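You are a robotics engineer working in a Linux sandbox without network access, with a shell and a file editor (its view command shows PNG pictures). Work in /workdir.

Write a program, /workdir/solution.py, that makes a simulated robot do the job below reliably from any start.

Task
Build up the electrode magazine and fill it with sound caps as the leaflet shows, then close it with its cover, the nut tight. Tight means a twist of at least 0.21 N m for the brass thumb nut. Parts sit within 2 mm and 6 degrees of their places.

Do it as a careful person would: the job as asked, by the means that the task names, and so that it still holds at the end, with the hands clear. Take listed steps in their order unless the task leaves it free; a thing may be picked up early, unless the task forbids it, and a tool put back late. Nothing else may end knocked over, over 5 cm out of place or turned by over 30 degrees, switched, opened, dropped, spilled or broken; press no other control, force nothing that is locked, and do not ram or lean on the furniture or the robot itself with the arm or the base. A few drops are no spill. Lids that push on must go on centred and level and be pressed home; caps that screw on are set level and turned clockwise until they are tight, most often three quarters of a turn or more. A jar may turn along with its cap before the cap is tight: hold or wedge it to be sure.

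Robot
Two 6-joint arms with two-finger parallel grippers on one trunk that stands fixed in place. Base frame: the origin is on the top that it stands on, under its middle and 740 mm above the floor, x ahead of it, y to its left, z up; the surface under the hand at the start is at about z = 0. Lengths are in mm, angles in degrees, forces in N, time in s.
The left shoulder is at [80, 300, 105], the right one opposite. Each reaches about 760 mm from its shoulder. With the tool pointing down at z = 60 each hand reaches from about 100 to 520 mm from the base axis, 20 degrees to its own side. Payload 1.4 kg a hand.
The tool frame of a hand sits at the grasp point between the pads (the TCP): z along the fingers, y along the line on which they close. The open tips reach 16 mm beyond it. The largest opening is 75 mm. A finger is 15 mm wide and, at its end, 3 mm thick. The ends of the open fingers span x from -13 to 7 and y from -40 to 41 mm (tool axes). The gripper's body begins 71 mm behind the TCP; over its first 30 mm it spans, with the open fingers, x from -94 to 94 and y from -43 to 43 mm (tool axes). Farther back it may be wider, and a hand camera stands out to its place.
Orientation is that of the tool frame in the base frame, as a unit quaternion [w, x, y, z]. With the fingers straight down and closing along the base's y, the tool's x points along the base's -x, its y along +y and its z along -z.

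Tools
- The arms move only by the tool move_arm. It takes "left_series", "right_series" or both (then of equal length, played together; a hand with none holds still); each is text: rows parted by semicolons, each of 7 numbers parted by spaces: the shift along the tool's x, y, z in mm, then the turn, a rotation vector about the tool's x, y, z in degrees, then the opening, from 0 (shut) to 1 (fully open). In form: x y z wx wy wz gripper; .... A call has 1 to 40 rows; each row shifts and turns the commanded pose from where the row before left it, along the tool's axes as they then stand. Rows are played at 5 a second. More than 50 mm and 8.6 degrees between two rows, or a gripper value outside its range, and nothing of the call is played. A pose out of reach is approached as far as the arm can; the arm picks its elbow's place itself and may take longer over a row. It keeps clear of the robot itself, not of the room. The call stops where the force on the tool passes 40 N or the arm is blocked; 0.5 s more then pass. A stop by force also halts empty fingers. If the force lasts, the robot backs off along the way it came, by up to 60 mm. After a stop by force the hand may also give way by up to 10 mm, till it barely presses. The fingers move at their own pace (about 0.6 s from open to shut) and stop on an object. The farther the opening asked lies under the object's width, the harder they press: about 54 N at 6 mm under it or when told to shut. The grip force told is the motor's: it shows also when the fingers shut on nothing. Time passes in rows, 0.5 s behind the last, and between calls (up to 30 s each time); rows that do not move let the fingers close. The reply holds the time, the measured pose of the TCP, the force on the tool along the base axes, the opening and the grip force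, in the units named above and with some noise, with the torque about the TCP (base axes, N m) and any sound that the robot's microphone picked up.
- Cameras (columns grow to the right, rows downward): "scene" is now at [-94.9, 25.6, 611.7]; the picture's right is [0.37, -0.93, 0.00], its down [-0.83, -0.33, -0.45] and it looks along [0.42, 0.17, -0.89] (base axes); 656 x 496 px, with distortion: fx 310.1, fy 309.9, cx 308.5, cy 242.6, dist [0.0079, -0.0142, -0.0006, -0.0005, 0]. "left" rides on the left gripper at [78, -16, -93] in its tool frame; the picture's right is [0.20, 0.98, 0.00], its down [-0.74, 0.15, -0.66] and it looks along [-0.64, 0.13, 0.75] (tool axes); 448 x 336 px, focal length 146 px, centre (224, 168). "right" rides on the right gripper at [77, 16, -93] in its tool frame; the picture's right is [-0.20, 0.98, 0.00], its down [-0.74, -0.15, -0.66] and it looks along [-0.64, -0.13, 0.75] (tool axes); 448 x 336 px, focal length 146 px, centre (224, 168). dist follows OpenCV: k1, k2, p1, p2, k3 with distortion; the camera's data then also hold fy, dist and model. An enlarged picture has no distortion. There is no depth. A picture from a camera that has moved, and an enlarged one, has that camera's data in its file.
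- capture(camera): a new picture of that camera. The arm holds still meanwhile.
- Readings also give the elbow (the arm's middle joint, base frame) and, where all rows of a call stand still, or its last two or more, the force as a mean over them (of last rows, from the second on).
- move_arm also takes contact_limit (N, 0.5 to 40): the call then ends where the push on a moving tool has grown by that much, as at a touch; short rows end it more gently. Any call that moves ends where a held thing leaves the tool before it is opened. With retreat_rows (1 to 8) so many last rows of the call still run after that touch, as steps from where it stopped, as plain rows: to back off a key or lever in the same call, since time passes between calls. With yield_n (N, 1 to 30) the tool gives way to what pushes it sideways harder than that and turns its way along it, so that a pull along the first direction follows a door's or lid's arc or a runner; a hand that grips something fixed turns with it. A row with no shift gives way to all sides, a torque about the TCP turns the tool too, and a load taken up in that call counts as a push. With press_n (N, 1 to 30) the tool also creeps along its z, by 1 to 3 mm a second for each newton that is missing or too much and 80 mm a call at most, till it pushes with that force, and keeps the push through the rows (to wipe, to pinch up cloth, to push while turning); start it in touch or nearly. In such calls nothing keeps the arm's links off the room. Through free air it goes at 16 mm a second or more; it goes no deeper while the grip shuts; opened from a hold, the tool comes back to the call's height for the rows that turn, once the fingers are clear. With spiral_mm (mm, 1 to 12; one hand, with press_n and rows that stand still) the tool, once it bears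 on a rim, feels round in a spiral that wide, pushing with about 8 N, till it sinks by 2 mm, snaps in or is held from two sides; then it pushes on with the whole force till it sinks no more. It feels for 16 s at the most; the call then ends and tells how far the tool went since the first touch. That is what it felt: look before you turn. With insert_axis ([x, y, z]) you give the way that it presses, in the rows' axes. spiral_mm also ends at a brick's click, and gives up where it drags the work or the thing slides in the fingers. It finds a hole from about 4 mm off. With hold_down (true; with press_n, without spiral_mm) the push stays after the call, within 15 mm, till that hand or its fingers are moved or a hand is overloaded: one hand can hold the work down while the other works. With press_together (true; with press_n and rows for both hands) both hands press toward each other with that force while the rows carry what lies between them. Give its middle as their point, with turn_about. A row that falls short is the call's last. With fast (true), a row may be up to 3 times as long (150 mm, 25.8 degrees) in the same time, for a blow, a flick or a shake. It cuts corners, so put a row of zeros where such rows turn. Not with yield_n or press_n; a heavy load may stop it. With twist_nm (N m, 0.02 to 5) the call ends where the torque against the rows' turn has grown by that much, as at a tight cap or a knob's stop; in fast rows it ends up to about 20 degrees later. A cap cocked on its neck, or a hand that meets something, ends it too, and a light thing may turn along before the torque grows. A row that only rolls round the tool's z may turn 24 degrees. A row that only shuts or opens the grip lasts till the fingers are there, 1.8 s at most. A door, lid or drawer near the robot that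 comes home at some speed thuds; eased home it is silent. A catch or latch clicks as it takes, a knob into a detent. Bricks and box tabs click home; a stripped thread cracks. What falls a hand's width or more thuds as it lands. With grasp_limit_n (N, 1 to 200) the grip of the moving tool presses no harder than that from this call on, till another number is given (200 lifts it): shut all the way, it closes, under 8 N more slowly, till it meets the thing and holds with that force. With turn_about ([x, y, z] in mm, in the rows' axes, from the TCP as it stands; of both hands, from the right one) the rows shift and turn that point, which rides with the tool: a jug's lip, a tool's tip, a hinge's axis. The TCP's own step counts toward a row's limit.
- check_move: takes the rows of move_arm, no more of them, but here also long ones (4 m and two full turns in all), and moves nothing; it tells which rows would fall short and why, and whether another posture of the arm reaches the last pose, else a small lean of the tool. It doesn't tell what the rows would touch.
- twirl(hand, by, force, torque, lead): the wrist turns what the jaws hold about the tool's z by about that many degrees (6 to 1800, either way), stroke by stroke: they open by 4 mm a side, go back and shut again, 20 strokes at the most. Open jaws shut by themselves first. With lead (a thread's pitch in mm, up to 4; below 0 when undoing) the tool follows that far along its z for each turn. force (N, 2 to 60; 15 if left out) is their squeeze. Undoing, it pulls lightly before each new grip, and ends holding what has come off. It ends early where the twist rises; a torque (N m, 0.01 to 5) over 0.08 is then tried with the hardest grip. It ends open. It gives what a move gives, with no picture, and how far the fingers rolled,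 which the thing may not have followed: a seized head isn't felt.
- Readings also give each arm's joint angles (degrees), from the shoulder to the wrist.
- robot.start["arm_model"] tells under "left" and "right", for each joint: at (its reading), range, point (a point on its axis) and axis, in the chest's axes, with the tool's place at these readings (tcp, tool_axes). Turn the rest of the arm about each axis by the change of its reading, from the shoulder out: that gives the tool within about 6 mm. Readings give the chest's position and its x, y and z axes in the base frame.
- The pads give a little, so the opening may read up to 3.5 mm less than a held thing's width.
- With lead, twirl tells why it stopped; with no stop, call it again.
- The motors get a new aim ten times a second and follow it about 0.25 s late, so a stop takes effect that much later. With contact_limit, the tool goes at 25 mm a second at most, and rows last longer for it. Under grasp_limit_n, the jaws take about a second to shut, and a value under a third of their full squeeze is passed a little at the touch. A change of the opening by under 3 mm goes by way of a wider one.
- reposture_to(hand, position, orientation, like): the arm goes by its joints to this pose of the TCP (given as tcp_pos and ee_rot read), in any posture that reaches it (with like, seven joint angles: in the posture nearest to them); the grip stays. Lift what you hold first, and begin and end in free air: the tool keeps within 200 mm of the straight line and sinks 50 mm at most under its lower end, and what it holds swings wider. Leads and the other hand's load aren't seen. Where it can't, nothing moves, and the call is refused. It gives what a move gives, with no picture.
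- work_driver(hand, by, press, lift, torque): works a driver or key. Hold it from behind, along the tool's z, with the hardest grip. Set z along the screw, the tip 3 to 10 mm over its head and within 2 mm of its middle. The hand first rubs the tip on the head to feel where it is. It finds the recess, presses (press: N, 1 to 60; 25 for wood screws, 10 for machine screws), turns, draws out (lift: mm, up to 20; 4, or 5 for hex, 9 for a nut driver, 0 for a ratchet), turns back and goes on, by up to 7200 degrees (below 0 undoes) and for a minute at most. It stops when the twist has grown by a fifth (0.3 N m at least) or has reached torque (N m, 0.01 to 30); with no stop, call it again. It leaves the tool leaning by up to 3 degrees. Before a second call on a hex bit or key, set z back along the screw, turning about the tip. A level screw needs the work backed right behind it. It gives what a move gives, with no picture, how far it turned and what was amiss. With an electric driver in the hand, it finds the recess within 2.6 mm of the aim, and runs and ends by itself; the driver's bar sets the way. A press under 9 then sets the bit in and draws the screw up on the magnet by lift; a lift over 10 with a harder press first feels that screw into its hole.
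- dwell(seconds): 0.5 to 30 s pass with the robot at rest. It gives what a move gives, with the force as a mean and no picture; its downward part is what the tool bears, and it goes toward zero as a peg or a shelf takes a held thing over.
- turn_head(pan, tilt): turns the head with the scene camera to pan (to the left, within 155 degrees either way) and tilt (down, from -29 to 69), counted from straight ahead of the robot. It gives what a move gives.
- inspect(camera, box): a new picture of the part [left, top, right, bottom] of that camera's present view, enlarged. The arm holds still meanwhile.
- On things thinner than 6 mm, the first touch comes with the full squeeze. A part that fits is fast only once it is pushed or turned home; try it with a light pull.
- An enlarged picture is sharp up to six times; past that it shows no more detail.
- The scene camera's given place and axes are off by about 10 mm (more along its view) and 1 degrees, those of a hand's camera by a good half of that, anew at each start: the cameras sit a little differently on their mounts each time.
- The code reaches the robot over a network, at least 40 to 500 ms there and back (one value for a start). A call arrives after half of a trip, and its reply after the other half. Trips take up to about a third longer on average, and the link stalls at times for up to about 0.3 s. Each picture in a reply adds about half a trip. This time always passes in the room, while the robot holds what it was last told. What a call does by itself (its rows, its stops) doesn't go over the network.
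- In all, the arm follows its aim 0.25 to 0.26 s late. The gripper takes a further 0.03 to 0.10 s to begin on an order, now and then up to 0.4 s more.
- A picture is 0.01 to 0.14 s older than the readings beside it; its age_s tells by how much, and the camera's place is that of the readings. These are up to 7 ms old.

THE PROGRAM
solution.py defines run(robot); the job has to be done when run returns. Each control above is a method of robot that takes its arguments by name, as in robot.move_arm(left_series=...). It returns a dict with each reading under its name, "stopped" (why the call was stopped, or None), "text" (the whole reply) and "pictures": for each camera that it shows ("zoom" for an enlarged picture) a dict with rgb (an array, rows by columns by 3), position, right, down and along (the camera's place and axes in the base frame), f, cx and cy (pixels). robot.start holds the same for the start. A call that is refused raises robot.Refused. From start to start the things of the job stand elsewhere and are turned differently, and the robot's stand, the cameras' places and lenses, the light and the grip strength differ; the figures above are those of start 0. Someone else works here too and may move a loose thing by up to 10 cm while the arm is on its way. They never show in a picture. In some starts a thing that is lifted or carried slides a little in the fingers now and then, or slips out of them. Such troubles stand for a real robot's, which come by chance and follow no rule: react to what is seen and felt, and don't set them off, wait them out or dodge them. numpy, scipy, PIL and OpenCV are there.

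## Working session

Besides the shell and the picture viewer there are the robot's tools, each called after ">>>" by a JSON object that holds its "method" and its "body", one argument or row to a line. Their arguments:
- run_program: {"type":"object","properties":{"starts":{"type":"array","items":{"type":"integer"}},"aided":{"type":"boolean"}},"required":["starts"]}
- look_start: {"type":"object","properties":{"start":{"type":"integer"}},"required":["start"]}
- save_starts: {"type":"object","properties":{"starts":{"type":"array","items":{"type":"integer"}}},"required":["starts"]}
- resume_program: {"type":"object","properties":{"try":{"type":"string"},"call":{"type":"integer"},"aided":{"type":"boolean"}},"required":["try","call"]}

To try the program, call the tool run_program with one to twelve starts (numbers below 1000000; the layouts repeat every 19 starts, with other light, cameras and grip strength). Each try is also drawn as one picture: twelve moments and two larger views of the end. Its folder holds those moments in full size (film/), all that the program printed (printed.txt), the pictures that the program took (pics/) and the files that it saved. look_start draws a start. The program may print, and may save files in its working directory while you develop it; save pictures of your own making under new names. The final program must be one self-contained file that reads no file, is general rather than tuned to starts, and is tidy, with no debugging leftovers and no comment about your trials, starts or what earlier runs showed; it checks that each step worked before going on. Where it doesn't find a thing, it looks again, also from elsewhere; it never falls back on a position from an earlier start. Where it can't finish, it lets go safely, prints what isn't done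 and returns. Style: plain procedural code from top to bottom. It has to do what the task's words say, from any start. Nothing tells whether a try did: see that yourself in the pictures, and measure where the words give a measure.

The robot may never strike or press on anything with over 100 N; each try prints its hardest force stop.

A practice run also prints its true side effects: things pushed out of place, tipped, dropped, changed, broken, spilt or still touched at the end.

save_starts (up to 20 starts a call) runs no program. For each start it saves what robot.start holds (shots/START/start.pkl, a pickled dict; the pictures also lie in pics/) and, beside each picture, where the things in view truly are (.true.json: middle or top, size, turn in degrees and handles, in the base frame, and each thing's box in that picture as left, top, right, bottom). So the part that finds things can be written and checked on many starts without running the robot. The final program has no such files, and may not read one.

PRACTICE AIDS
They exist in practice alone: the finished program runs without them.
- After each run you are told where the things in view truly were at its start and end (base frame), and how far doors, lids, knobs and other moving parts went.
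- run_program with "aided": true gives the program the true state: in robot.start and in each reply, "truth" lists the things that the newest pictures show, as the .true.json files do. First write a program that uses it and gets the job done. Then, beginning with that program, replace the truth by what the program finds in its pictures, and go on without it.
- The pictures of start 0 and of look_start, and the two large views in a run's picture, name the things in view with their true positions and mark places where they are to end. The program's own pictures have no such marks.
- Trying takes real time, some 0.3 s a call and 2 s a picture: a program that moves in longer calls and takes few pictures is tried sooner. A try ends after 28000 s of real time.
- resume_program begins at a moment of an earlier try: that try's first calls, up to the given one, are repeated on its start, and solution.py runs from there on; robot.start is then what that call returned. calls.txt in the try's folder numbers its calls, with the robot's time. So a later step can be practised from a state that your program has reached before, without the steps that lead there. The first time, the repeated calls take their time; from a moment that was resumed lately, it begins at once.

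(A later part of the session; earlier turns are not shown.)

```bash
cd /workdir; cat src/p8_plan* src/p9_handle*
```

```text
# ---------------------------------------------------------------------------------------------
# Planning. A hold is the pose of a part in the tool's frame.
# ---------------------------------------------------------------------------------------------

WIDTH = {"copper": 16, "silver": 16, "red": 19, "nut": 32, "cover": 32, "carrier": 36}
GRIP_HEIGHT = {"copper": 7, "silver": 7, "red": 11.5, "nut": 7.5, "cover": 6, "carrier": 12}
ENTRY = {"copper": 9, "silver": 9, "red": 9, "nut": 11, "cover": 27, "carrier": 52}
PAD = np.array([0.0, 0.0, 11.0])
GRASP_GAP, RELEASE_GAP, HOVER = 13, 8, 45
TILTS = (0, -10, -20, -30, 8, 16, 24, 31, 37, 42, 46, 50)


def lifted(hand, poses, rise):
    """Tool poses raised straight up; far from the shoulder or close by it, swung up about it."""
    out = poses[..., :3, 3] - SHOULDER[hand]
    reach = length(out[..., :2])
    pivot = shift(*SHOULDER[hand]) @ turn(2, heading(out)) @ shift(*LINKS[1])
    swung = pivot @ turn(1, -rise / reach) @ np.linalg.inv(pivot) @ poses
    return np.where(np.asarray((reach > 490) | (reach < 95))[..., None, None], swung, shift(z=rise) @ poses)


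def pose_costs(job, hand, poses, opening, rises):
    """How awkward each tool pose and the way up from it are; infinite if they can't be done."""
    balls = hand_balls(hand, opening)
    costs, good = np.full(len(poses), np.inf), np.arange(len(poses))
    room, gap, own = np.full((3, len(poses)), np.inf)
    for rise in rises[::-1]:
        tools = lifted(hand, poses[good], rise)
        q = rough_joints(job, hand, tools)
        room[good] = np.minimum(room[good], joint_room(q) / DEG)
        reached = room[good] > 0.5
        good, q, centres = good[reached], q[reached], place(tools[reached], balls[:, :3])
        above = ground_gap(job, centres, balls[:, 3] + 2 * (balls[:, 3] > 10))
        own[good] = np.minimum(own[good], own_gap(hand, q, balls))
        gap[good] = np.min([gap[good], clearance(job, centres, balls[:, 3] + 3 * (balls[:, 3] > 10), 1.5), 3 * above,
                            clearance(job, link_balls(hand, q)[:, 5:], 48)], 0)
        good = good[(gap[good] > 0.5) & (own[good] > -12)]
    costs[good] = 20 / (room[good] + 4) + 16 / (gap[good] + 0.5) + np.maximum(30 - own[good], 0) / 4
    return costs


def squared_hold(hold, kind):
    """A hold as the shut fingers make it: centred between the pads and in line with them."""
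    upright = turn(1, np.arctan2(hold[0, 2], hold[2, 2]))
    if kind == "carrier":
        upright = upright @ turn(2, heading((np.linalg.inv(upright) @ hold)[:3, 0]))
    return shift(*place(hold, [12 * UP])[0] * [1, 0, 1]) @ upright @ shift(z=-12)


def tools_at(tools, point, centre, opening, lowest):
    """Turned tools moved so that a point of each is over a centre and its lowest fingertip has a height."""
    tips = np.vstack([finger_points(FINGER_HULLS[0][:4], opening, side) for side in (-1, 1)])
    tools[:, :2, 3] = centre[:2] - tools[:, :2, :3] @ point
    tools[:, 2, 3] = lowest - place(tools, tips)[..., 2].min(1)
    return tools


def grasp_poses(job, hand, thing):
    """Tool poses in which a part might be gripped with nothing else between the fingers, with a cost of each."""
    kind, pose, opening = thing.kind, thing.pose, WIDTH[thing.kind] + GRASP_GAP
    if is_lying(pose):
        yaws, tilts, rises = heading(pose[:3, 2]) + np.array([0, np.pi]), np.arange(-35, 51, 5), (0, 2.5)
        centre = place(pose, [{"red": 16, "nut": 12}.get(kind, 9.5) * UP])[0]
        lowest = centre[2] - 5
    else:
        yaws, tilts, rises = heading(pose[:3, 3] - SHOULDER[hand]) + DEG * np.arange(0, 360, 10), TILTS, (0, 5)
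        centre = pose[:3, 3]
        lowest = centre[2] + (GRIP_HEIGHT[kind] if pose[2, 2] > 0 else -14)
    point = PAD
    if length((centre - SHOULDER[hand])[:2]) < 90:  # only the tips of a slanted hand get so near to the arm's foot
        yaws = heading(centre - SHOULDER[hand]) + DEG * np.arange(-30, 31, 5)
        point, tilts, rises = np.array([4, 0, 14]), (-36, -38), (0, 2)
    yaw, tilt, rise = (grid.ravel() for grid in np.meshgrid(yaws, DEG * np.array(tilts), rises))
    tools = tools_at(tool_turn(yaw, tilt), point, centre, opening, lowest + rise)
    between = place(tools, np.linspace((1, -opening / 2, 16), (1, opening / 2, 16), 9))
    costs = (tilt / (25 * DEG)) ** 2 * (not is_lying(pose)) + 8 * (rise > 0)
    return tools, np.where(clearance(job, between, 4) > 0, costs, np.inf)


def seat_options(job, hand, kind, hold, seat, slack=0):
    """Poses of a part on its seat that the hand can bring about, with their costs."""
    if abs(np.arctan2(hold[0, 2], -hold[2, 2])) > ((2 if kind == "nut" else 32) + slack) * DEG:
        return seat[None], np.array([np.inf])
    goals = seat @ turn(2, DEG * np.arange(0, 1 if kind == "carrier" else 360, 15))
    tools = goals @ np.linalg.inv(hold)
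    costs = pose_costs(job, hand, tools, WIDTH[kind] + RELEASE_GAP, (4, 15, ENTRY[kind] + 18))
    return goals, costs + np.nan_to_num(rough_joints(job, hand, tools)[:, 5]) ** 2


def nearer_hand(job):
    return min(SIDE, key=lambda hand: length(job.fixed["housing"][:3, 3] - SHOULDER[hand]))


def free_spots(job, thing):
    """Places on the plain top where a part may be set down, with a cost of each."""
    gaps = np.min([distance_to(~job.plain), *job.room.values()], 0) - STEPS[thing.kind][0][0]
    points, gaps = MAP_POINTS[::12, ::12].reshape(-1, 3), gaps[::12, ::12].ravel()
    reach = length((points - SHOULDER[nearer_hand(job)])[:, :2])
    costs = (100 / np.clip(gaps, 1, 70) + np.maximum(np.abs(reach - 310) - 80, 0) / 12
             + length(points - job.fixed["housing"][:3, 3]) / 300)
    usable = (gaps > 12) & (points[:, 0] > 90) & (length(points - thing.pose[:3, 3] * [1, 1, 0]) > 60 * (not is_lying(thing.pose)))
    return points[usable], costs[usable]


def relay_options(job, hand, thing, hold, spots):
    """Poses in which a held part can be set down, with their costs: on its foot, or a lying cap just turned."""
    points, spot_costs = spots
    spot_costs = spot_costs + np.maximum(length((points - SHOULDER[hand])[:, :2]) - 560, 0) / 10
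    best = np.argsort(spot_costs)[:120:6]
    leans = [0] if thing.kind == "carrier" else [0, -8, 8, -15, 15, -21, 21] + [-90, 90, -98, 98] * int(lean(thing.pose) > 1)
    index, yaw, tip = (grid.ravel() for grid in np.meshgrid(best, DEG * np.arange(0, 360, 20), DEG * np.array(leans)))
    goals = turn(2, yaw) @ turn(1, tip)
    goals[:, :3, 3] = points[index] + np.outer(STEPS[thing.kind][0][0] * np.abs(np.sin(tip)), UP)
    outward = np.sin(tip) * np.cos(yaw - heading(points[index] - SHOULDER[nearer_hand(job)]))
    costs = spot_costs[index] + np.where(is_lying(goals), 45 + 10 * outward, (tip / (7 * DEG)) ** 2)
    possible = np.pi - lean(goals @ np.linalg.inv(hold)) < 53 * DEG
    goals, costs = goals[possible], costs[possible]
    return goals, costs + pose_costs(job, hand, goals @ np.linalg.inv(hold), WIDTH[thing.kind] + RELEASE_GAP, (0, HOVER))


def failure_costs(job, tools):
    """What it costs to try tool poses that are like ones that have failed."""
    return sum(40 * np.exp(-(length(step_between(failed, tools) / POSE_UNITS) / width) ** 2)
               for failed, width in job.failed_grasps)


def plan_grasp(job, thing, seat):
    """The hand, tool pose and opening with which to take a part: for its seat if possible, else for a relay."""
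    map_room(job, thing)
    spots, grasps, plans = free_spots(job, thing), [], []
    for hand in SIDE:
        tools, costs = grasp_poses(job, hand, thing)
        costs += pose_costs(job, hand, tools, WIDTH[thing.kind] + GRASP_GAP, (0, 15, HOVER)) + failure_costs(job, tools)
        grasps += [(costs[index], hand, tools[index]) for index in np.flatnonzero(costs < np.inf)]
    tried = set()
    for cost, hand, tool in sorted(grasps, key=lambda grasp: grasp[0]):
        hold = squared_hold(np.linalg.inv(tool) @ thing.pose, thing.kind)
        alike = (hand, *np.round(hold[:3, :3], 2).ravel())
        if alike in tried or (plans and cost > min(plan[0] for plan in plans)):
            continue
        tried.add(alike)
        onward = seat_options(job, hand, thing.kind, hold, seat)[1].min()
        if onward == np.inf and len(spots[0]) and (not plans or cost + 14 < min(plan[0] for plan in plans)):
            onward = 12 + relay_options(job, hand, thing, hold, spots)[1].min(initial=np.inf)
        if onward < np.inf:
            plans.append((cost + onward + 1.5 * (hand != nearer_hand(job)), hand, tool, WIDTH[thing.kind] + GRASP_GAP))
    return min(plans, key=lambda plan: plan[0])[1:] if plans else None


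def is_pinched(thing):
    """Whether a part is dragged between the fingers, for want of a bore to hook."""
    return thing.kind in RING_KINDS or is_lying(thing.pose)


def plan_drag(job, thing):
    """The hand, tool pose and opening with which to drag a part that is too far to lift.

    The hand is rolled to keep its camera off the top. It pinches a cap, or hooks its shut tips into a bore.
    """
    centre = middle(thing)
    hand = min(SIDE, key=lambda hand: length(centre - SHOULDER[hand]))
    out, floor = centre - SHOULDER[hand], job.floor[cells(centre)]
    if length(out[:2]) < 450:
        return None
    yaw, tilt, roll = DEG * np.mgrid[-8:9:4, 44:69, -54:55:3].reshape(3, -1)
    tools = tool_turn(heading(out) + yaw, tilt, roll)
    if is_pinched(thing):
        opening = WIDTH[thing.kind] + 22
        point, lowest = (PAD, 4) if is_lying(thing.pose) else (np.array([7, 0, 14]), 6)
        tools = tools_at(tools, point, centre, opening, floor + lowest)
        tools = tools[place(tools, [MOUNT[hand][:3, 3]])[:, 0, 2] > floor + 29]
    else:
        opening, corners = 0, place(tools, [finger_points(FINGER_HULLS[0][1], 0, side) for side in (-1, 1)])
        bore = centre + place(turn(2, heading(out)), [(1, 0, STEPS[thing.kind][-1][1] / 2 - 2)])
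        tools[:, :3, 3] = bore - corners.mean(1) + np.outer(np.abs(np.diff(corners[..., 2])) / 2, UP)
    costs = pose_costs(job, hand, shift(*4 * out / length(out)) @ tools, opening, (0, HOVER))
    costs += failure_costs(job, tools) / 10 + 20 * np.abs(tools[:, 2, 1])
    costs += np.abs(heading(tools[:, :3, 2]) - heading(out)) / (16 * DEG)
    return (hand, tools[np.argmin(costs)], opening) if costs.min() < np.inf else None


def held_balls(job, hand):
    arm = job.arms[hand]
    if arm.part is None:
        return np.zeros((0, 4))
    radius = STEPS[arm.part.kind][0][0]
    rim = np.vstack([circle(share * (radius - 6), 6 * UP, 16)[:, :3] for share in (0.5, 1)])
    return np.column_stack([place(hold_of(job, hand), rim), np.full(len(rim), 7)])


def hold_of(job, hand):
    return camera_mount(job, hand) @ job.arms[hand].seen


def path_gap(job, hand, path):
    """The least gap to things along a path of joint readings, counted larger near its ends."""
    arm = job.arms[hand]
    q = np.vstack([np.linspace(a, b, 30) for a, b in zip([arm.q] + path, path)])
    tools = true_tool(hand, job.errors, q, np.array([0, 9, 5.5, 0.7, 0, 0]), 0)
    balls = np.vstack([hand_balls(hand, max(arm.opening, arm.grip * FULL_OPENING)), held_balls(job, hand)])
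    centres = place(tools, balls[:, :3])
    gaps = np.min([clearance(job, centres, balls[:, 3]), ground_gap(job, centres, balls[:, 3]),
                   clearance(job, link_balls(hand, q)[:, 5:], 48)], 0)
    from_ends = np.minimum(*(length(tools[:, :3, 3] - tools[end, :3, 3]) for end in (0, -1)))
    return (gaps + np.maximum(16 - from_ends / 2, 0)).min()


def raised_joints(hand, q, rise):
    reach = length((forward(hand, q)[:3, 3] - SHOULDER[hand])[:2])
    return q - rise / max(reach, 250) * np.eye(6)[1]


def folded_joints(q):
    return FOLDED + q * [1, 0, 0, 0, 0, 0]


def travel(job, hand, goal, opening=None, onward=()):
    """Go to joint readings by the simplest way that keeps clear of things, if the way onward is open too."""
    q = job.arms[hand].q
    paths = [[goal]] + [[raised_joints(hand, q, rise), raised_joints(hand, goal, rise), goal] for rise in (45, 90)]
    paths += [[raised_joints(hand, q, 60), folded_joints(q), folded_joints(goal), raised_joints(hand, goal, 60), goal]]
    if job.arms[hand].parked:
        paths = [paths[-1][1:]]
    gaps = np.array([min(path_gap(job, hand, path), 18) - 0.1 * index for index, path in enumerate(paths)])
    for index in np.argsort(-gaps):
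        if gaps[index] > min(gaps.max() - 1, 6) and is_allowed(job, hand, paths[index] + list(onward), opening):
            job.arms[hand].parked = False
            return follow(job, hand, paths[index], opening, rest=2)
    return False


def park(job, hand):
    arm, goal = job.arms[hand], PARKED * [SIDE[hand], 1, 1, 1, 1, 1]
    for _ in range(2):
        arm.parked = arm.parked or follow(job, hand, [raised_joints(hand, arm.q, 60), folded_joints(arm.q),
                                                      folded_joints(goal), goal])
    return arm.parked


# ---------------------------------------------------------------------------------------------
# Looking with a hand's camera, picking up, setting down and putting in
# ---------------------------------------------------------------------------------------------

def body_points(kind, pose):
    """Points round a part, each step of it in its own array."""
    bottoms = [0] + [top for _, top in STEPS[kind]]
    return [place(pose, np.vstack([circle(radius, height * UP, 20)[:, :3] for height in (bottom, top)]))
            for (radius, top), bottom in zip(STEPS[kind], bottoms)]


def look(job, hand, points, margin=8):
    view = snap(job, hand, points, margin)
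    hide_gripper(job, view)
    return view


def look_at_magazine(job, hand, tries=3000):
    """Measure where the hand is against the housing, or against the carrier once that is in."""
    arm = job.arms[hand]
    name = "carrier" if "carrier" in job.fixed else "housing"
    extent = circle(72, 8 * UP, 16)[:, :3] if name == "carrier" else np.vstack([PLATE_CORNERS, SPINDLE_TOP * UP])
    view = look(job, hand, place(job.fixed[name], extent), 8 if arm.known else 40)
    to_camera = np.linalg.inv(camera_pose(view, job.errors))
    in_front = [(thing.kind, to_camera @ thing.pose) for thing in job.seated if thing.kind in RING_KINDS]
    for kind, pose in in_front:
        hide(view, place(pose, np.vstack([circle(STEPS[kind][0][0], z * UP, 12)[:, :3] for z in (9, 21)])), 2)
    if arm.part is not None:
        for points in body_points(arm.part.kind, arm.seen)[arm.part.kind == "cover":]:
            hide(view, points)
    return find(job, view, name, None, 0.4, tries=tries)


def viewpoints(job, hand, centre, distances):
    """Joint readings from which a hand's camera sees a point, with a cost of each; the first distance is best."""
    yaw, tilt, roll, distance = (grid.ravel() for grid in np.meshgrid(
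        heading(centre - SHOULDER[hand]) + DEG * np.arange(-60, 61, 20), DEG * np.arange(-21, 46, 11),
        DEG * np.array([-50, 0, 50]), distances))
    tools = tool_turn(yaw, tilt, roll)
    sight = tools[:, :3, :3] @ [-0.24, 0, 0.97]
    tools[:, :3, 3] = centre - tools[:, :3, :3] @ MOUNT[hand][:3, 3] - distance[:, None] * sight
    map_room(job)
    balls, q = hand_balls(hand, FULL_OPENING), rough_joints(job, hand, tools)
    centres = place(tools, balls[:, :3])
    usable = ((joint_room(q) > 6 * DEG) & (clearance(job, centres, balls[:, 3]) > 45)
              & (own_gap(hand, q, balls) > 30))
    return q[usable], (np.abs(q[:, 4:]).sum(1) + np.abs(distance - distances[0]) / 100)[usable]


def calibrate(job, hand):
    """Learn an arm's errors from its fingers and from views of the magazine out of unlike postures."""
    arm = job.arms[hand]
    q, costs = viewpoints(job, hand, job.fixed["housing"][:3, 3] + 25 * UP, (260, 210, 330))
    unlike, found, fingers = np.full(len(q), 9.0), 0, False
    for _ in range(min(12, len(q))):
        goal = q[np.argmax(unlike - 0.1 * costs)]
        unlike = np.minimum(unlike, length((q - goal) * [2, 2, 2, 1, 1, 0.6]))
        if travel(job, hand, goal, FULL_OPENING):
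            fingers = fingers or find_fingers(job, hand)
            found += look_at_magazine(job, hand, 3000 if arm.known else 15000) is not None
            arm.known = found >= 2
        if found == 6:
            break
    return arm.known


def search_with_hands(job, kind):
    """Look over the work top with the hand cameras until a part of a kind turns up that can be taken."""
    for hand in (nearer_hand(job), OTHER[nearer_hand(job)]):
        if not (park(job, OTHER[hand]) and (job.arms[hand].known or calibrate(job, hand))):
            continue
        behind_arm = SHOULDER[hand] * [1, 1, 0] + [90, 90 * SIDE[hand], 0]
        for centre in (behind_arm, *TILE_CENTRES[hand]):
            if job.searchable[patch([centre], TILE / 2)].sum() < 2500:
                continue
            q, costs = viewpoints(job, hand, centre, (360, 200, 240, 300, 430))
            if not any(travel(job, hand, goal, FULL_OPENING) for goal in q[np.argsort(costs)[:9:4]]):
                continue
            tiles = [(centre, look(job, hand, circle(TILE * 0.83, centre, 4)[:, :3], 0))]
            things = find_small_parts(job, tiles) if kind in PROFILES else find_discs(job, top_picture(job, tiles), hand)
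            for thing in things:
                same = [other for other in job.loose if length(middle(other) - middle(thing)) < 15]
                burnt = any(other.kind == "burnt" and other.support > 0.4 for other in same)
                if thing.kind == kind and thing.support > 0.4 and not thing.misses and not burnt:
                    job.loose = [other for other in job.loose if not any(other is one for one in same)] + [thing]
                    if plan_for(job, thing):
                        return


def look_at_part(job, hand, thing, doubt):
    """Measure a loose part anew. With a large doubt, whether it stands or lies is asked anew too."""
    view = look(job, hand, np.vstack(body_points(thing.kind, thing.pose) + [middle(thing) + 3 * doubt * np.array(
        [[1, 1, 0], [1, -1, 0], [-1, 1, 0], [-1, -1, 0]])]))
    least = 0.25 if thing.kind == "silver" else 0.35
    if thing.kind in PROFILES and doubt > 2:
        fit = find_resting(job, view, thing.kind, thing.eye, middle(thing), least, doubt, thing.pose)
    else:
        spread = on_the_top(thing.pose, doubt, 1.5 if thing.kind == "carrier" else 0.01)
        if is_lying(thing.pose):
            centre = shift(*middle(thing)) @ turn(2, heading(thing.pose[:3, 2]))
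            spread = spread_about(thing.pose, centre, [doubt, doubt, 0.7, 0.01, 4, 4])
        fit = find(job, view, thing.kind, [(thing.pose, spread)], least)
    if fit:
        thing.pose = fit.found
    else:
        unsettle(job, hand)
    return fit


def look_at_held(job, hand, doubt=1.0):
    """Measure how the held part sits before the hand's camera. Its distance is a mean of all looks since it slid."""
    arm, hold = job.arms[hand], hold_of(job, hand)
    kind = arm.part.kind
    view = look(job, hand, np.vstack(body_points(kind, tool_pose(job, hand) @ hold)), 6)
    spread = spread_about(hold, shift(*PAD), np.array([1.3, 0.5, 1.3, 0.7, 2.5, 0.7]) * doubt)
    fits = search(view, lambda eye: outline_of(kind, eye), [(arm.seen, spread, 0)])
    if not fits or fits[0].support < 0.3:
        return None
    before, arm.seen = arm.seen[:3, 3], fits[0].pose.copy()
    scale = length(before) / length(arm.seen[:3, 3])
    arm.looks = arm.looks + 1 if length(scale * arm.seen[:3, 3] - before) < 0.8 else 1
    arm.seen[:3, 3] *= scale + (1 - scale) / arm.looks
    return fits[0]


def is_holding(job, hand):
    arm = job.arms[hand]
    return -4.5 < arm.opening - WIDTH[arm.part.kind] < 5


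def move_tool(job, hand, pose, rises, opening=None, stride=15.0):
    """Move through a tool pose raised by each of some heights."""
    path = [exact_joints(job, hand, lifted(hand, pose, rise)) for rise in rises]
    return joint_room(np.array(path)).min() > -2 * DEG and follow(job, hand, path, opening, stride, 2, True)


def back_off(job, hand):
    """Take the hand straight up, or up by the shoulder where its joints don't allow that."""
    return (move_tool(job, hand, tool_pose(job, hand), (12, 25, HOVER))
            or follow(job, hand, [raised_joints(hand, job.arms[hand].q, HOVER)], stride=15.0))


def approach(job, hand, thing, grasp, opening, slack):
    """Bring the hand to a tool pose at a part, or at most slack above. Tells 'there', 'moved' (plan anew) or 'lost'."""
    planned = thing.pose

    def tool():
        twist = heading(thing.pose[:3, 2]) - heading(planned[:3, 2]) if is_lying(planned) else 0.0
        return shift(*place(thing.pose, [10 * UP])[0]) @ turn(2, twist) @ shift(*-place(planned, [10 * UP])[0]) @ grasp

    def miss():
        return (place(tool_pose(job, hand), [PAD]) - place(tool(), [PAD]))[0]

    resync(job, hand)
    if not travel(job, hand, rough_joints(job, hand, lifted(hand, grasp, HOVER)), opening and opening + 8,
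                  [rough_joints(job, hand, lifted(hand, grasp, 1.5))]):
        job.failed_grasps.append((grasp, 20 if job.arms[hand].lost else 8))
        return "moved"
    seen = look_at_part(job, hand, thing, 6) or (note(job, job.robot.dwell(seconds=1)) and look_at_part(job, hand, thing, 9))
    if seen and (np.abs(planned - thing.pose)[:3, 2].max() > 0.3 or length((planned - thing.pose)[:3, 3]) > 12):
        return "moved"
    for rises in ((30, 16), (6,)):
        if seen and move_tool(job, hand, tool(), rises, opening):
            seen = look_at_part(job, hand, thing, 2) or look_at_part(job, hand, thing, 4)
    for attempt in range(2 if seen and miss()[2] < 25 else 0):
        if attempt and miss()[2] < 3:
            follow(job, hand, [raised_joints(hand, job.arms[hand].q, 7 - miss()[2])], stride=10.0)
        target = place(tool(), [PAD])[0]
        aim(job, hand, PAD, target, 1.5, 2)
        lower(job, hand, PAD, target[2])
        if not look_at_part(job, hand, thing, 2) or np.all(np.abs(miss()) < [2.5, 2.5, slack - 1.5]):
            break
    if seen and length(miss()[:2]) < 4.5 and miss()[2] < slack:
        return "there"
    job.failed_grasps.append((grasp, 20))
    back_off(job, hand)
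    if seen:
        return "moved"
    job.empty_spots.append((planned[:3, 3], thing.kind))
    thing.misses += 1
    return "lost"


def draw_nearer(job, hand, thing):
    """Pull a hooked or pinched part a little way toward the shoulder, where there is most room for it.

    The soft arm is sent below its place, so that the hook stays in, or the lower finger stays on the top.
    """
    radius, start, pinched = STEPS[thing.kind][0][0], tool_pose(job, hand), is_pinched(thing)
    foot = np.append(middle(thing)[:2], job.floor[cells(middle(thing))])
    headings = heading(SHOULDER[hand] - foot) + DEG * np.array([0, -20, 20, -40, 40])
    pulls = place(turn(2, headings), np.outer(np.linspace(0, 80 if pinched else 55, 6), [1, 0, 0]))
    gaps = np.minimum(clearance(job, foot + pulls[:, 1:], radius),
                      clearance(job, (start @ MOUNT[hand])[:3, 3] - 10 * UP + pulls[:, 1:], 16))
    pull = pulls[np.argmax(np.minimum(gaps, 20 if pinched else 10))]
    sink = start[2, 3] - foot[2] + 4 if pinched else 12
    path = [raised_joints(hand, exact_joints(job, hand, shift(*step) @ start), -sink) for step in pull]
    follow(job, hand, [raised_joints(hand, job.arms[hand].q, -sink)], stride=6.0, rest=2)
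    follow(job, hand, [], 0.0, rest=6, grasp_limit_n=PINCH_GRIP if pinched else FULL_GRIP)
    pulled = follow(job, hand, path[1:], stride=6.0, rest=2)
    follow(job, hand, [], pinched * FULL_OPENING / 2, rest=2, grasp_limit_n=FULL_GRIP)
    follow(job, hand, [raised_joints(hand, job.arms[hand].q, rise) for rise in (20, HOVER)], FULL_OPENING / 2, 15.0, 2)
    thing.pose, thing.relays = shift(*pull[-1]) @ thing.pose, thing.relays + 1
    return pulled and look_at_part(job, hand, thing, 9)


def grip(job, hand, thing):
    """Shut the fingers on a part, lift it and see that it came along."""
    arm = job.arms[hand]
    arm.part, arm.taken_at, arm.looks = thing, tool_pose(job, hand), 1
    arm.seen = np.linalg.inv(camera_mount(job, hand)) @ squared_hold(np.linalg.inv(arm.taken_at) @ thing.pose, thing.kind)
    follow(job, hand, [], 0.0, rest=2)
    if not is_holding(job, hand):
        job.failed_grasps.append((arm.taken_at, 15))
        let_go(job, hand, GRASP_GAP)
        return False
    job.loose = [other for other in job.loose if other is not thing]
    return move_tool(job, hand, arm.taken_at, (12, HOVER)) and is_holding(job, hand) and look_at_held(job, hand, 1.5)


def let_go(job, hand, gap=RELEASE_GAP):
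    arm = job.arms[hand]
    follow(job, hand, [], WIDTH[arm.part.kind] + gap, rest=2)
    arm.part = None
    return back_off(job, hand)


def set_down(job, hand):
    """Set the held part on a free place from where it is easier to take, or else back where it was."""
    arm = job.arms[hand]
    thing, hold = arm.part, hold_of(job, hand)
    goals, costs = relay_options(job, hand, thing, hold, free_spots(job, thing))
    for goal in [goals[index] for index in np.argsort(costs)[:18:3] if costs[index] < np.inf] + [None]:
        tool = arm.taken_at if goal is None else goal @ np.linalg.inv(hold)
        if not is_holding(job, hand):
            break
        if not travel(job, hand, rough_joints(job, hand, lifted(hand, tool, HOVER)), onward=[rough_joints(job, hand, tool)]):
            continue
        if goal is not None:
            look_at_held(job, hand)
            tool = shift(*(goal - tool @ hold_of(job, hand))[:3, 3]) @ tool
        if move_tool(job, hand, tool, (20, 8, 2)) and (lower(job, hand, PAD, place(tool, [PAD])[0, 2] - 1.5) < 8 or goal is None):
            if goal is not None:
                thing.pose = goal if is_lying(goal) else shift(*goal[:2, 3]) @ turn(2, heading(goal[:3, 0]))
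            thing.relays, thing.misses, thing.eye = thing.relays + 1, 0, middle(thing) + 500 * UP
            job.loose.append(thing)
            return let_go(job, hand)
        back_off(job, hand)
    return False


def held_offset(job, hand, seat):
    """Where the foot of the held part is, in the frame of a seat."""
    return (np.linalg.inv(seat) @ tool_pose(job, hand) @ hold_of(job, hand))[:3, 3]


def line_up(job, hand, goal_of, tolerance):
    """Bring the held part over the mouth of its seat, so that the shoulder alone can lower it in."""
    arm = job.arms[hand]
    entry = ENTRY[arm.part.kind]

    def tool(rise):
        return goal_of() @ shift(z=rise) @ np.linalg.inv(hold_of(job, hand))

    for _ in range(4):
        if not travel(job, hand, rough_joints(job, hand, tool(entry + 20)), onward=[rough_joints(job, hand, tool(2))]):
            return False
        if not (look_at_magazine(job, hand) and (look_at_held(job, hand) or look_at_held(job, hand, 3))):
            unsettle(job, hand)
            continue
        mouth = exact_joints(job, hand, tool(entry - 2))
        if joint_room(mouth) < -2 * DEG or not follow(job, hand, [raised_joints(hand, mouth, rise) for rise in (16, 8)],
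                                                      stride=15, rest=2, learn=True):
            return False
        for _ in range(3):
            seen = look_at_magazine(job, hand)
            miss = aim(job, hand, hold_of(job, hand)[:3, 3], place(goal_of(), [(entry - 2) * UP])[0], tolerance)
            if miss < 1.6 * tolerance:
                break
        planned = hold_of(job, hand)
        if seen and miss < 3 * tolerance and look_at_held(job, hand) and length((hold_of(job, hand) - planned)[:3, 3]) < 0.8:
            return True
    return False


def put_in(job, hand, goal_of):
    """Lower the held part into its seat, still holding it. It is in if it gets down far enough."""
    kind = job.arms[hand].part.kind
    small = kind in RING_KINDS
    for _ in range(4):
        if not line_up(job, hand, goal_of, 0.7 if small else 1.0):
            return False
        lower(job, hand, hold_of(job, hand)[:3, 3], goal_of()[2, 3] + ENTRY[kind] - 8)
        look_at_magazine(job, hand)
        if not small and held_offset(job, hand, goal_of())[2] < ENTRY[kind] - 4:
            move_tool(job, hand, goal_of() @ np.linalg.inv(hold_of(job, hand)), np.linspace(ENTRY[kind] - 10, 0, 4), stride=9)
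            lower(job, hand, hold_of(job, hand)[:3, 3], goal_of()[2, 3])
            look_at_magazine(job, hand)
            look_at_held(job, hand)
        if not is_holding(job, hand):
            return False
        height = held_offset(job, hand, goal_of())[2]
        if height < (6.3 if small else 3.0):
            return True
        move_tool(job, hand, tool_pose(job, hand), np.linspace(5, ENTRY[kind] + 15 - height, 3))
    return False


def is_seen_seated(job, hand, kind, seat):
    """Whether the hand's camera shows a part of a kind in a seat."""
    def outline(eye):
        rows = outline_of(kind, eye)
        return rows[rows[:, 2] > 9] if kind in RING_KINDS else rows

    view = look(job, hand, np.vstack(body_points(kind, seat)), 10)
    spread = spread_about(seat, seat, [0.6, 0.6, 0.6, 1, 1, 0.8] if kind in RING_KINDS else [0.6, 0.6, 0.6, 0.2, 0.2, 0.8])
    return find(job, view, kind, [(seat, spread)], 0.5 if kind == "red" else 0.33, outline=outline, tries=500)


def look_from_elsewhere(job, hand, kind, seat):
    """Whether a part of a kind shows in a seat from any of three other viewpoints."""
    q, costs = viewpoints(job, hand, seat[:3, 3], (200, 170, 260))
    for goal in q[np.argsort(costs)[:24:8]]:
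        if travel(job, hand, goal, FULL_OPENING) and look_at_magazine(job, hand) and is_seen_seated(job, hand, kind, seat):
            return True
    return False
```

```bash
cd /workdir; cat src/pz_run* src/pa_nut*; cat dev/hard.py; cat lg.sh
```

```text
# ---------------------------------------------------------------------------------------------
# The job, step by step
# ---------------------------------------------------------------------------------------------

ORDER = {"carrier": "cap carrier", "red": "red end stop", "copper": "copper cap", "silver": "silver cap",
         "cover": "clear cover", "nut": "thumb nut"}
MOST_STEPS, MOST_SETBACKS = 140, 14
SEAT_HEIGHT = {"carrier": DISH_FLOOR, "cover": DISH_FLOOR + 25, "nut": NUT_SEAT}


def seat_pose(job, kind, ring=None):
    if kind in SEAT_HEIGHT:
        return job.fixed["housing"] @ shift(z=SEAT_HEIGHT[kind])
    return job.fixed["carrier"] @ shift(*RING_CENTRES[ring, :2])


def free_rings(job, kind):
    taken = [thing.ring for thing in job.seated]
    return [ring for ring, wants in enumerate(RING_KINDS) if wants == kind and ring not in taken] or [None]


def plan_for(job, thing):
    """How to move a part on: whether by dragging, and the hand, its pose and its opening. None if there is no way."""
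    grasp = plan_grasp(job, thing, seat_pose(job, thing.kind, free_rings(job, thing.kind)[0]))
    plan = grasp or plan_drag(job, thing)
    return plan and (grasp is None, *plan)


def count_as_seated(job, kind, ring):
    job.seated.append(SimpleNamespace(kind=kind, ring=ring, pose=seat_pose(job, kind, ring)))
    if kind == "carrier":
        job.fixed["carrier"] = job.seated[-1].pose
        forget(job, "carrier", spread=np.diag((POSE_UNITS * [0.5, 0.5, 0.2, 0.1, 0.1, 0.8]) ** 2))
    return True


def seat_part(job, hand):
    """Put the held part in a seat, or, where the hand can't reach one, down for another grasp."""
    kind = job.arms[hand].part.kind
    hold, options = squared_hold(hold_of(job, hand), kind), []
    for ring in free_rings(job, kind):
        seat = seat_pose(job, kind, ring)
        goals, costs = seat_options(job, hand, kind, hold, seat, 5)
        costs += failure_costs(job, goals @ np.linalg.inv(hold))
        options.append((costs.min(), ring, np.linalg.inv(seat) @ goals[np.argmin(costs)]))
    cost, ring, turned = min(options, key=lambda option: option[0])
    if cost == np.inf:
        return set_down(job, hand)
    if kind == "nut":
        yaws = stroke_yaws(job, hand)
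        if len(yaws) < 5 or not start_thread(job, hand, yaws):
            return False
        job.tight = run_down(job, hand, yaws) or (nut_height(job, hand) is not None and run_down(job, hand, yaws))
    elif not put_in(job, hand, lambda: seat_pose(job, kind, ring) @ turned):
        job.failed_grasps.append((seat_pose(job, kind, ring) @ turned @ np.linalg.inv(hold), 20))
        return False
    let_go(job, hand, 18 if kind == "nut" else RELEASE_GAP)
    seat = seat_pose(job, kind, ring)
    if job.tight or is_seen_seated(job, hand, kind, seat) or look_from_elsewhere(job, hand, kind, seat):
        return count_as_seated(job, kind, ring)
    job.unseen.append((kind, ring))
    return False


def next_plan(job, kind):
    """The part of a kind to take next, with its plan: one just set down, else a sure one near the magazine."""
    def rank(thing):
        return (length((thing.pose - job.fixed["housing"])[:3, 3]) - 3000 * min(thing.support, 0.55)
                + 2000 * (thing.misses - (thing.relays > 0)))

    for thing in sorted((thing for thing in job.loose if thing.kind == kind and thing.relays < 5), key=rank):
        plan = plan_for(job, thing)
        if plan:
            return thing, plan
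    return None, None


def fetch(job, kind):
    """Move one part of a kind a step on. Returns False where the work top has to be surveyed anew."""
    thing, plan = next_plan(job, kind)
    if plan is None or thing.misses:
        search_with_hands(job, kind)
        thing, plan = next_plan(job, kind)
    drag, hand, *grasp = plan or (False, nearer_hand(job))
    if not park(job, OTHER[hand]):
        return False
    if not job.arms[hand].known:
        return calibrate(job, hand)
    if plan is None or thing.misses:
        for ring in free_rings(job, kind):
            if (kind, ring) in job.unseen and look_from_elsewhere(job, hand, kind, seat_pose(job, kind, ring)):
                return count_as_seated(job, kind, ring)
    if plan is None:
        return False
    map_room(job, thing)
    outcome = approach(job, hand, thing, *grasp, 12 if drag and is_pinched(thing) else 4)
    if outcome != "there":
        return outcome == "moved" or (thing.support < 0.45 and thing.misses == 1)
    if drag:
        return draw_nearer(job, hand, thing)
    return grip(job, hand, thing) and seat_part(job, hand)


def clear_hands(job):
    """Set down what a hand still holds, and take both arms out of the way."""
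    for hand, arm in job.arms.items():
        if arm.part is not None and is_holding(job, hand):
            set_down(job, hand)
        if arm.part is not None and not is_holding(job, hand):
            arm.part = None
        park(job, hand)


def run(robot):
    job, surveyed, setbacks = new_job(robot), False, 0
    for _ in range(MOST_STEPS):
        kind = next((kind for kind in ORDER if wanted(job, kind)), None)
        if kind is None or setbacks > MOST_SETBACKS:
            break
        if not surveyed:
            clear_hands(job)
        surveyed = (surveyed or survey(job)) and fetch(job, kind)
        setbacks += not surveyed
    clear_hands(job)
    for kind in ORDER:
        if wanted(job, kind):
            print(f"Not done: {wanted(job, kind)} x {ORDER[kind]} not in place.")
    if not job.tight:
        print("Not done: the nut is not tight.")


# ---------------------------------------------------------------------------------------------
# Screwing on the nut
# ---------------------------------------------------------------------------------------------

NUT_HOLD = shift(z=16 + GRIP_HEIGHT["nut"]) @ turn(1, np.pi)
NUT_SEAT = DISH_FLOOR + 41
TIGHT, FREE_TWIST = 0.21, 0.12  # N m; the second is what the wrist's own friction shows


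def nut_pose(job, yaw, height):
    return job.fixed["housing"] @ shift(z=height) @ turn(2, yaw)


def stroke_yaws(job, hand):
    """The longest run of headings through which the hand can turn the nut clockwise."""
    yaws = -DEG * np.arange(0, 720, 10)
    tools = nut_pose(job, yaws, NUT_SEAT) @ np.linalg.inv(NUT_HOLD)
    possible = np.isfinite(pose_costs(job, hand, tools, WIDTH["nut"] + 16, (2, 15)))
    return yaws[largest_part(possible & (np.abs(rough_joints(job, hand, tools)[:, 5]) < 105 * DEG))]


def turn_hand(job, hand, yaws, height, hold, stride=5.0):
    path = [exact_joints(job, hand, nut_pose(job, yaw, height) @ np.linalg.inv(hold)) for yaw in yaws]
    return follow(job, hand, path, stride=stride, rest=2)


def turn_nut(job, hand, yaws, height, twists):
    """Turn the held nut through a stroke, bit by bit. Returns False where the twist outgrows the earlier ones."""
    for index in range(1, len(yaws), 2):
        if not turn_hand(job, hand, yaws[index:index + 2], height, hold_of(job, hand)):
            return False
        twists.append(job.arms[hand].twist)
        if twists[-1] > np.median(twists) + 0.2:
            return False
    return True


def nut_height(job, hand):
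    """Height of the held nut's foot above the work top, or None if it isn't seen on the spindle."""
    if look_at_magazine(job, hand) and look_at_held(job, hand):
        offset = held_offset(job, hand, job.fixed["housing"])
        if length(offset[:2]) < 3:
            return offset[2]
    return None


def start_thread(job, hand, yaws):
    """Set the nut on the spindle and turn it, lightly pressed, until it holds against a pull."""
    for _ in range(5):
        if not line_up(job, hand, lambda: nut_pose(job, yaws[0], NUT_SEAT), 0.5):
            return False
        lower(job, hand, hold_of(job, hand)[:3, 3], SPINDLE_TOP - 5)
        height = nut_height(job, hand)
        if height and height < SPINDLE_TOP - 0.5:
            turn_nut(job, hand, yaws, height - 6, [1.5 * FREE_TWIST] * 3)
        yaw = heading((np.linalg.inv(job.fixed["housing"]) @ tool_pose(job, hand) @ hold_of(job, hand))[:3, 0])
        turn_hand(job, hand, [yaw], SPINDLE_TOP + 5, hold_of(job, hand))
        height = nut_height(job, hand)
        if height and height < SPINDLE_TOP - 2:
            return turn_hand(job, hand, [yaw], height, hold_of(job, hand))
    return False


def regrip_nut(job, hand, yaws, height, force):
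    """Open the fingers, turn them back to the start of a stroke and shut them on the nut again."""
    arm = job.arms[hand]
    done = [heading((np.linalg.inv(nut_pose(job, yaw, 0)) @ tool_pose(job, hand) @ NUT_HOLD)[:3, 0]) for yaw in yaws]
    follow(job, hand, [], WIDTH["nut"] + 18, rest=2)
    part, arm.part = arm.part, None
    resync(job, hand)
    turn_hand(job, hand, yaws[np.argmin(np.abs(done))::-1], height + 1, NUT_HOLD, 15.0)
    look_at_magazine(job, hand)
    aim(job, hand, NUT_HOLD[:3, 3], nut_pose(job, 0, height)[:3, 3], 1.5, 2)
    lower(job, hand, NUT_HOLD[:3, 3], height + 0.5)
    follow(job, hand, [], 0.0, rest=4, grasp_limit_n=force)
    arm.part = part
    arm.seen = np.linalg.inv(tool_pose(job, hand) @ camera_mount(job, hand)) @ nut_pose(job, yaws[0], height)
    return is_holding(job, hand)


def twist_felt(job, hand):
    """The twist that the hand puts on what it holds, as a mean of some readings."""
    twists = []
    for _ in range(2):
        note(job, job.robot.dwell(seconds=0.5))
        twists.append(job.arms[hand].twist)
    return np.mean(twists)


def tighten(job, hand, yaws, height, free):
    """Turn the nut on in small steps. Returns the most twist beyond that of the free nut."""
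    most = 0.0
    for angle in np.arange(2, 25, 2):
        turn_hand(job, hand, [yaws[0] - angle * DEG], height - 1, hold_of(job, hand))
        most = max(most, twist_felt(job, hand) - free)
        if most > 1.8 * TIGHT or (angle > 10 and most < 0.1):
            break
    return most


def run_down(job, hand, yaws):
    """Run the started nut down stroke by stroke. Returns whether it ends on the cover and tight."""
    height, twists, rounds = nut_height(job, hand) or SPINDLE_TOP - 5, [FREE_TWIST] * 3, 0
    for _ in range(400 // len(yaws)):
        if not regrip_nut(job, hand, yaws, height, RUNNING_GRIP):
            continue
        if turn_nut(job, hand, yaws, height - 1, twists):
            height = nut_height(job, hand) or height
        elif regrip_nut(job, hand, yaws, height, FULL_GRIP):
            twist = tighten(job, hand, yaws, height, np.median(twists))
            height = nut_height(job, hand) or height
            rounds += twist > 0.1
            if twist > 1.8 * TIGHT or rounds == 3:
                return twist > 1.2 * TIGHT and height < NUT_SEAT + 2
    return False

DEV.easy, DEV.nutrun = None, False
_survey2 = survey
def survey(job):
    r = _survey2(job)
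    if DEV.easy is None:
        DEV.easy = [middle(t) for t in job.loose if t.kind in ('copper', 'silver', 'red') and middle(t)[0] < 735]
        DEV.nutrun = job.fixed['housing'][1, 3] > 0
        DEV.skip |= {'red', 'silver'} | ({'copper'} if DEV.nutrun else {'cover', 'nut'})
    for t in job.loose:
        if t.kind in ('copper', 'silver', 'red') and any(length(middle(t) - m) < 12 for m in DEV.easy): t.kind = 'burnt'
    return r
_fsp = find_small_parts
def find_small_parts(job, tiles):
    DEV.finding = True
    try: r = _fsp(job, tiles)
    finally: DEV.finding = False
    for t in r:
        if DEV.easy and t.kind in ('copper', 'silver', 'red') and any(length(middle(t) - m) < 12 for m in DEV.easy): t.kind = 'burnt'
    return r
DEV.finding = False
def wanted(job, kind):
    if DEV.finding: return _wanted(job, kind)
    if kind == 'copper' and kind not in DEV.skip and DEV.easy is not None: return 1 - [t.kind for t in job.seated].count(kind)
    return 0 if kind in DEV.skip else _wanted(job, kind)
DEV.cap, DEV.wall = 420, 760
#!/bin/bash
# lg.sh RUN first last : compact log
awk -v a=$2 -v b=$3 '$1>=a && $1<=b' /workdir/runs/$1/log.txt | sed 's/sup \([0-9.]*\) surp \([0-9]*\)[.0-9]* n [0-9]* \[[^]]*\]/\1 s\2/; s/look_at_magazine/mag/; s/look_at_held/held/; s/look_at_part/part/; s/ \+/ /g; s/\.0\([],]\)/\1/g; s/ yaw [-0-9.]*//; s/ F \[[^]]*\]//' | cut -c1-${4:-170}
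```

```bash
cd /workdir; wc -l runs/036_start80/log.txt runs/036_start99/log.txt; grep -v "^ *\[" runs/036_start99/log.txt | cut -c1-170 | grep -v "find\b" | head -5; head -30 runs/036_start99/log.txt | cut -c1-200
```

```text
  128 runs/036_start80/log.txt
  119 runs/036_start99/log.txt
  247 total
   4   13.8 survey
  69   80.6 survey -> True housing [ 395.  -156.9   -0. ] carrier [ 155 -175   13]  1.00; cover [271 184   8]  1.00; copper [ 237 -270   11]  0.86; copper [ 327 -320   11
  69   80.6 plan_grasp -> carrier [ 154.9 -174.9   12.5] lean 0.00 right tilt 8.00 q [ 48.8 -21.4 143.1  51.8   4.7  35.7]
  69   80.6 calibrate right
  72   89.8   find_fingers -> True
   4   13.8 survey
  69   80.6 survey -> True housing [ 395.  -156.9   -0. ] carrier [ 155 -175   13]  1.00; cover [271 184   8]  1.00; copper [ 237 -270   11]  0.86; copper [ 327 -320   11]  0.84; copper [ 548 -298   1
  69   80.6 plan_grasp -> carrier [ 154.9 -174.9   12.5] lean 0.00 right tilt 8.00 q [ 48.8 -21.4 143.1  51.8   4.7  35.7]
  69   80.6 calibrate right
  72   89.8   find_fingers -> True
  73   89.8   look_at_magazine -> sup 0.71 surp 4.87 n 258 [18.4  7.4 -4.4  0.5 -4.2  3.6]
  76   93.8   look_at_magazine -> sup 0.60 surp 4.97 n 244 [-3.5 -0.8 -3.2  0.2 -0.  -0.2]
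  79   99.5   look_at_magazine -> sup 0.65 surp 1.52 n 229 [ 0.7 -0.1 -1.1  0.2 -0.3  0.2]
  82  103.8   look_at_magazine -> sup 0.68 surp 2.48 n 245 [-1.8 -0.3  1.3 -0.1  0.1  0.2]
  85  106.5   look_at_magazine -> sup 0.66 surp 2.44 n 206 [ 1.1  0.3 -0.8 -0.  -0.2 -0.2]
  88  109.2   look_at_magazine -> sup 0.62 surp 2.23 n 239 [ 0.8 -1.1 -0.1 -0.  -0.1  0.1]
  88  109.2 calibrate -> True zero [-0.   0.8 -0.2 -3.5 -1.9  3.6] base [-13.2  -3.6   2.2  -0.2  -0.9  -0.4] mount [ 1.4 -6.4 -9.5 -0.1 -0.3 -0.1]
  88  109.2 plan_grasp -> carrier [ 154.9 -174.9   12.5] lean 0.00 right tilt 8.00 q [ 46.4 -18.7 141.8  53.3   5.5  29.4]
  88  109.2 approach right
  92  114.3   look_at_part -> none carrier [ 154.9 -174.9   12.5] lean 0.00 true [154.0, -101.0, 13.0] tilt 0
  94  116.2   look_at_part -> none carrier [ 154.9 -174.9   12.5] lean 0.00 true [154.0, -101.0, 13.0] tilt 0
  95  118.4   move_tool -> True [12 25 45] miss [ 0.4  1.2 -0.8] F [-0.7, -0.7, -3.7]
  95  118.4 approach -> lost
  96  126.2 survey
 156  181.0 survey -> True housing [ 395.  -156.9   -0. ] carrier [155 -98  13]  1.00; cover [271 185   8]  1.00; burnt [ 327 -319   11]  0.84; burnt [ 548 -297   15]  0.83; burnt [ 237 -270   11]  0.
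 156  181.0 plan_grasp -> carrier [154.6 -97.6  12.5] lean 0.00 right tilt 16.00 q [ 63.6  -9.3 134.5  46.9  12.9  43.7]
 156  181.0 approach right
 161  192.7   look_at_part -> sup 0.90 surp 0.53 n 304 [-0.   0.4  0.4 -0.1  0.  -0.2] carrier [155.1 -98.5  12.5] lean 0.00 true [154.0, -101.0, 13.0] tilt 0
 162  194.7   move_tool -> True [30 16] miss [-0.7  0.7  0.9] F [-1.9, 0.5, 3.9]
 163  194.7   look_at_part -> sup 0.89 surp 0.64 n 279 [ 0.5  0.3 -0.2 -0.  -0.1 -0.1] carrier [155.3 -98.7  12.5] lean 0.00 true [154.0, -101.0, 13.0] tilt 0
 164  196.3   move_tool -> True [6] miss [-1.2 -0.5 -0.7] F [-1.1, 1.2, 2.9]
 165  196.3   look_at_part -> sup 0.89 surp 0.41 n 269 [-0.1 -0.5 -0.2  0.   0.   0.3] carrier [154.9 -98.4  12.5] lean 0.00 true [154.0, -101.0, 13.0] tilt 0
 167  199.1   aim -> 3.45
 168  200.6   lower -> 0.43
 169  200.6   look_at_part -> sup 0.90 surp 0.30 n 263 [ 0.1 -0.2 -0.  -0.1 -0.  -0. ] carrier [154.8 -98.4  12.5] lean 0.00 true [154.0, -101.0, 13.0] tilt 0
```

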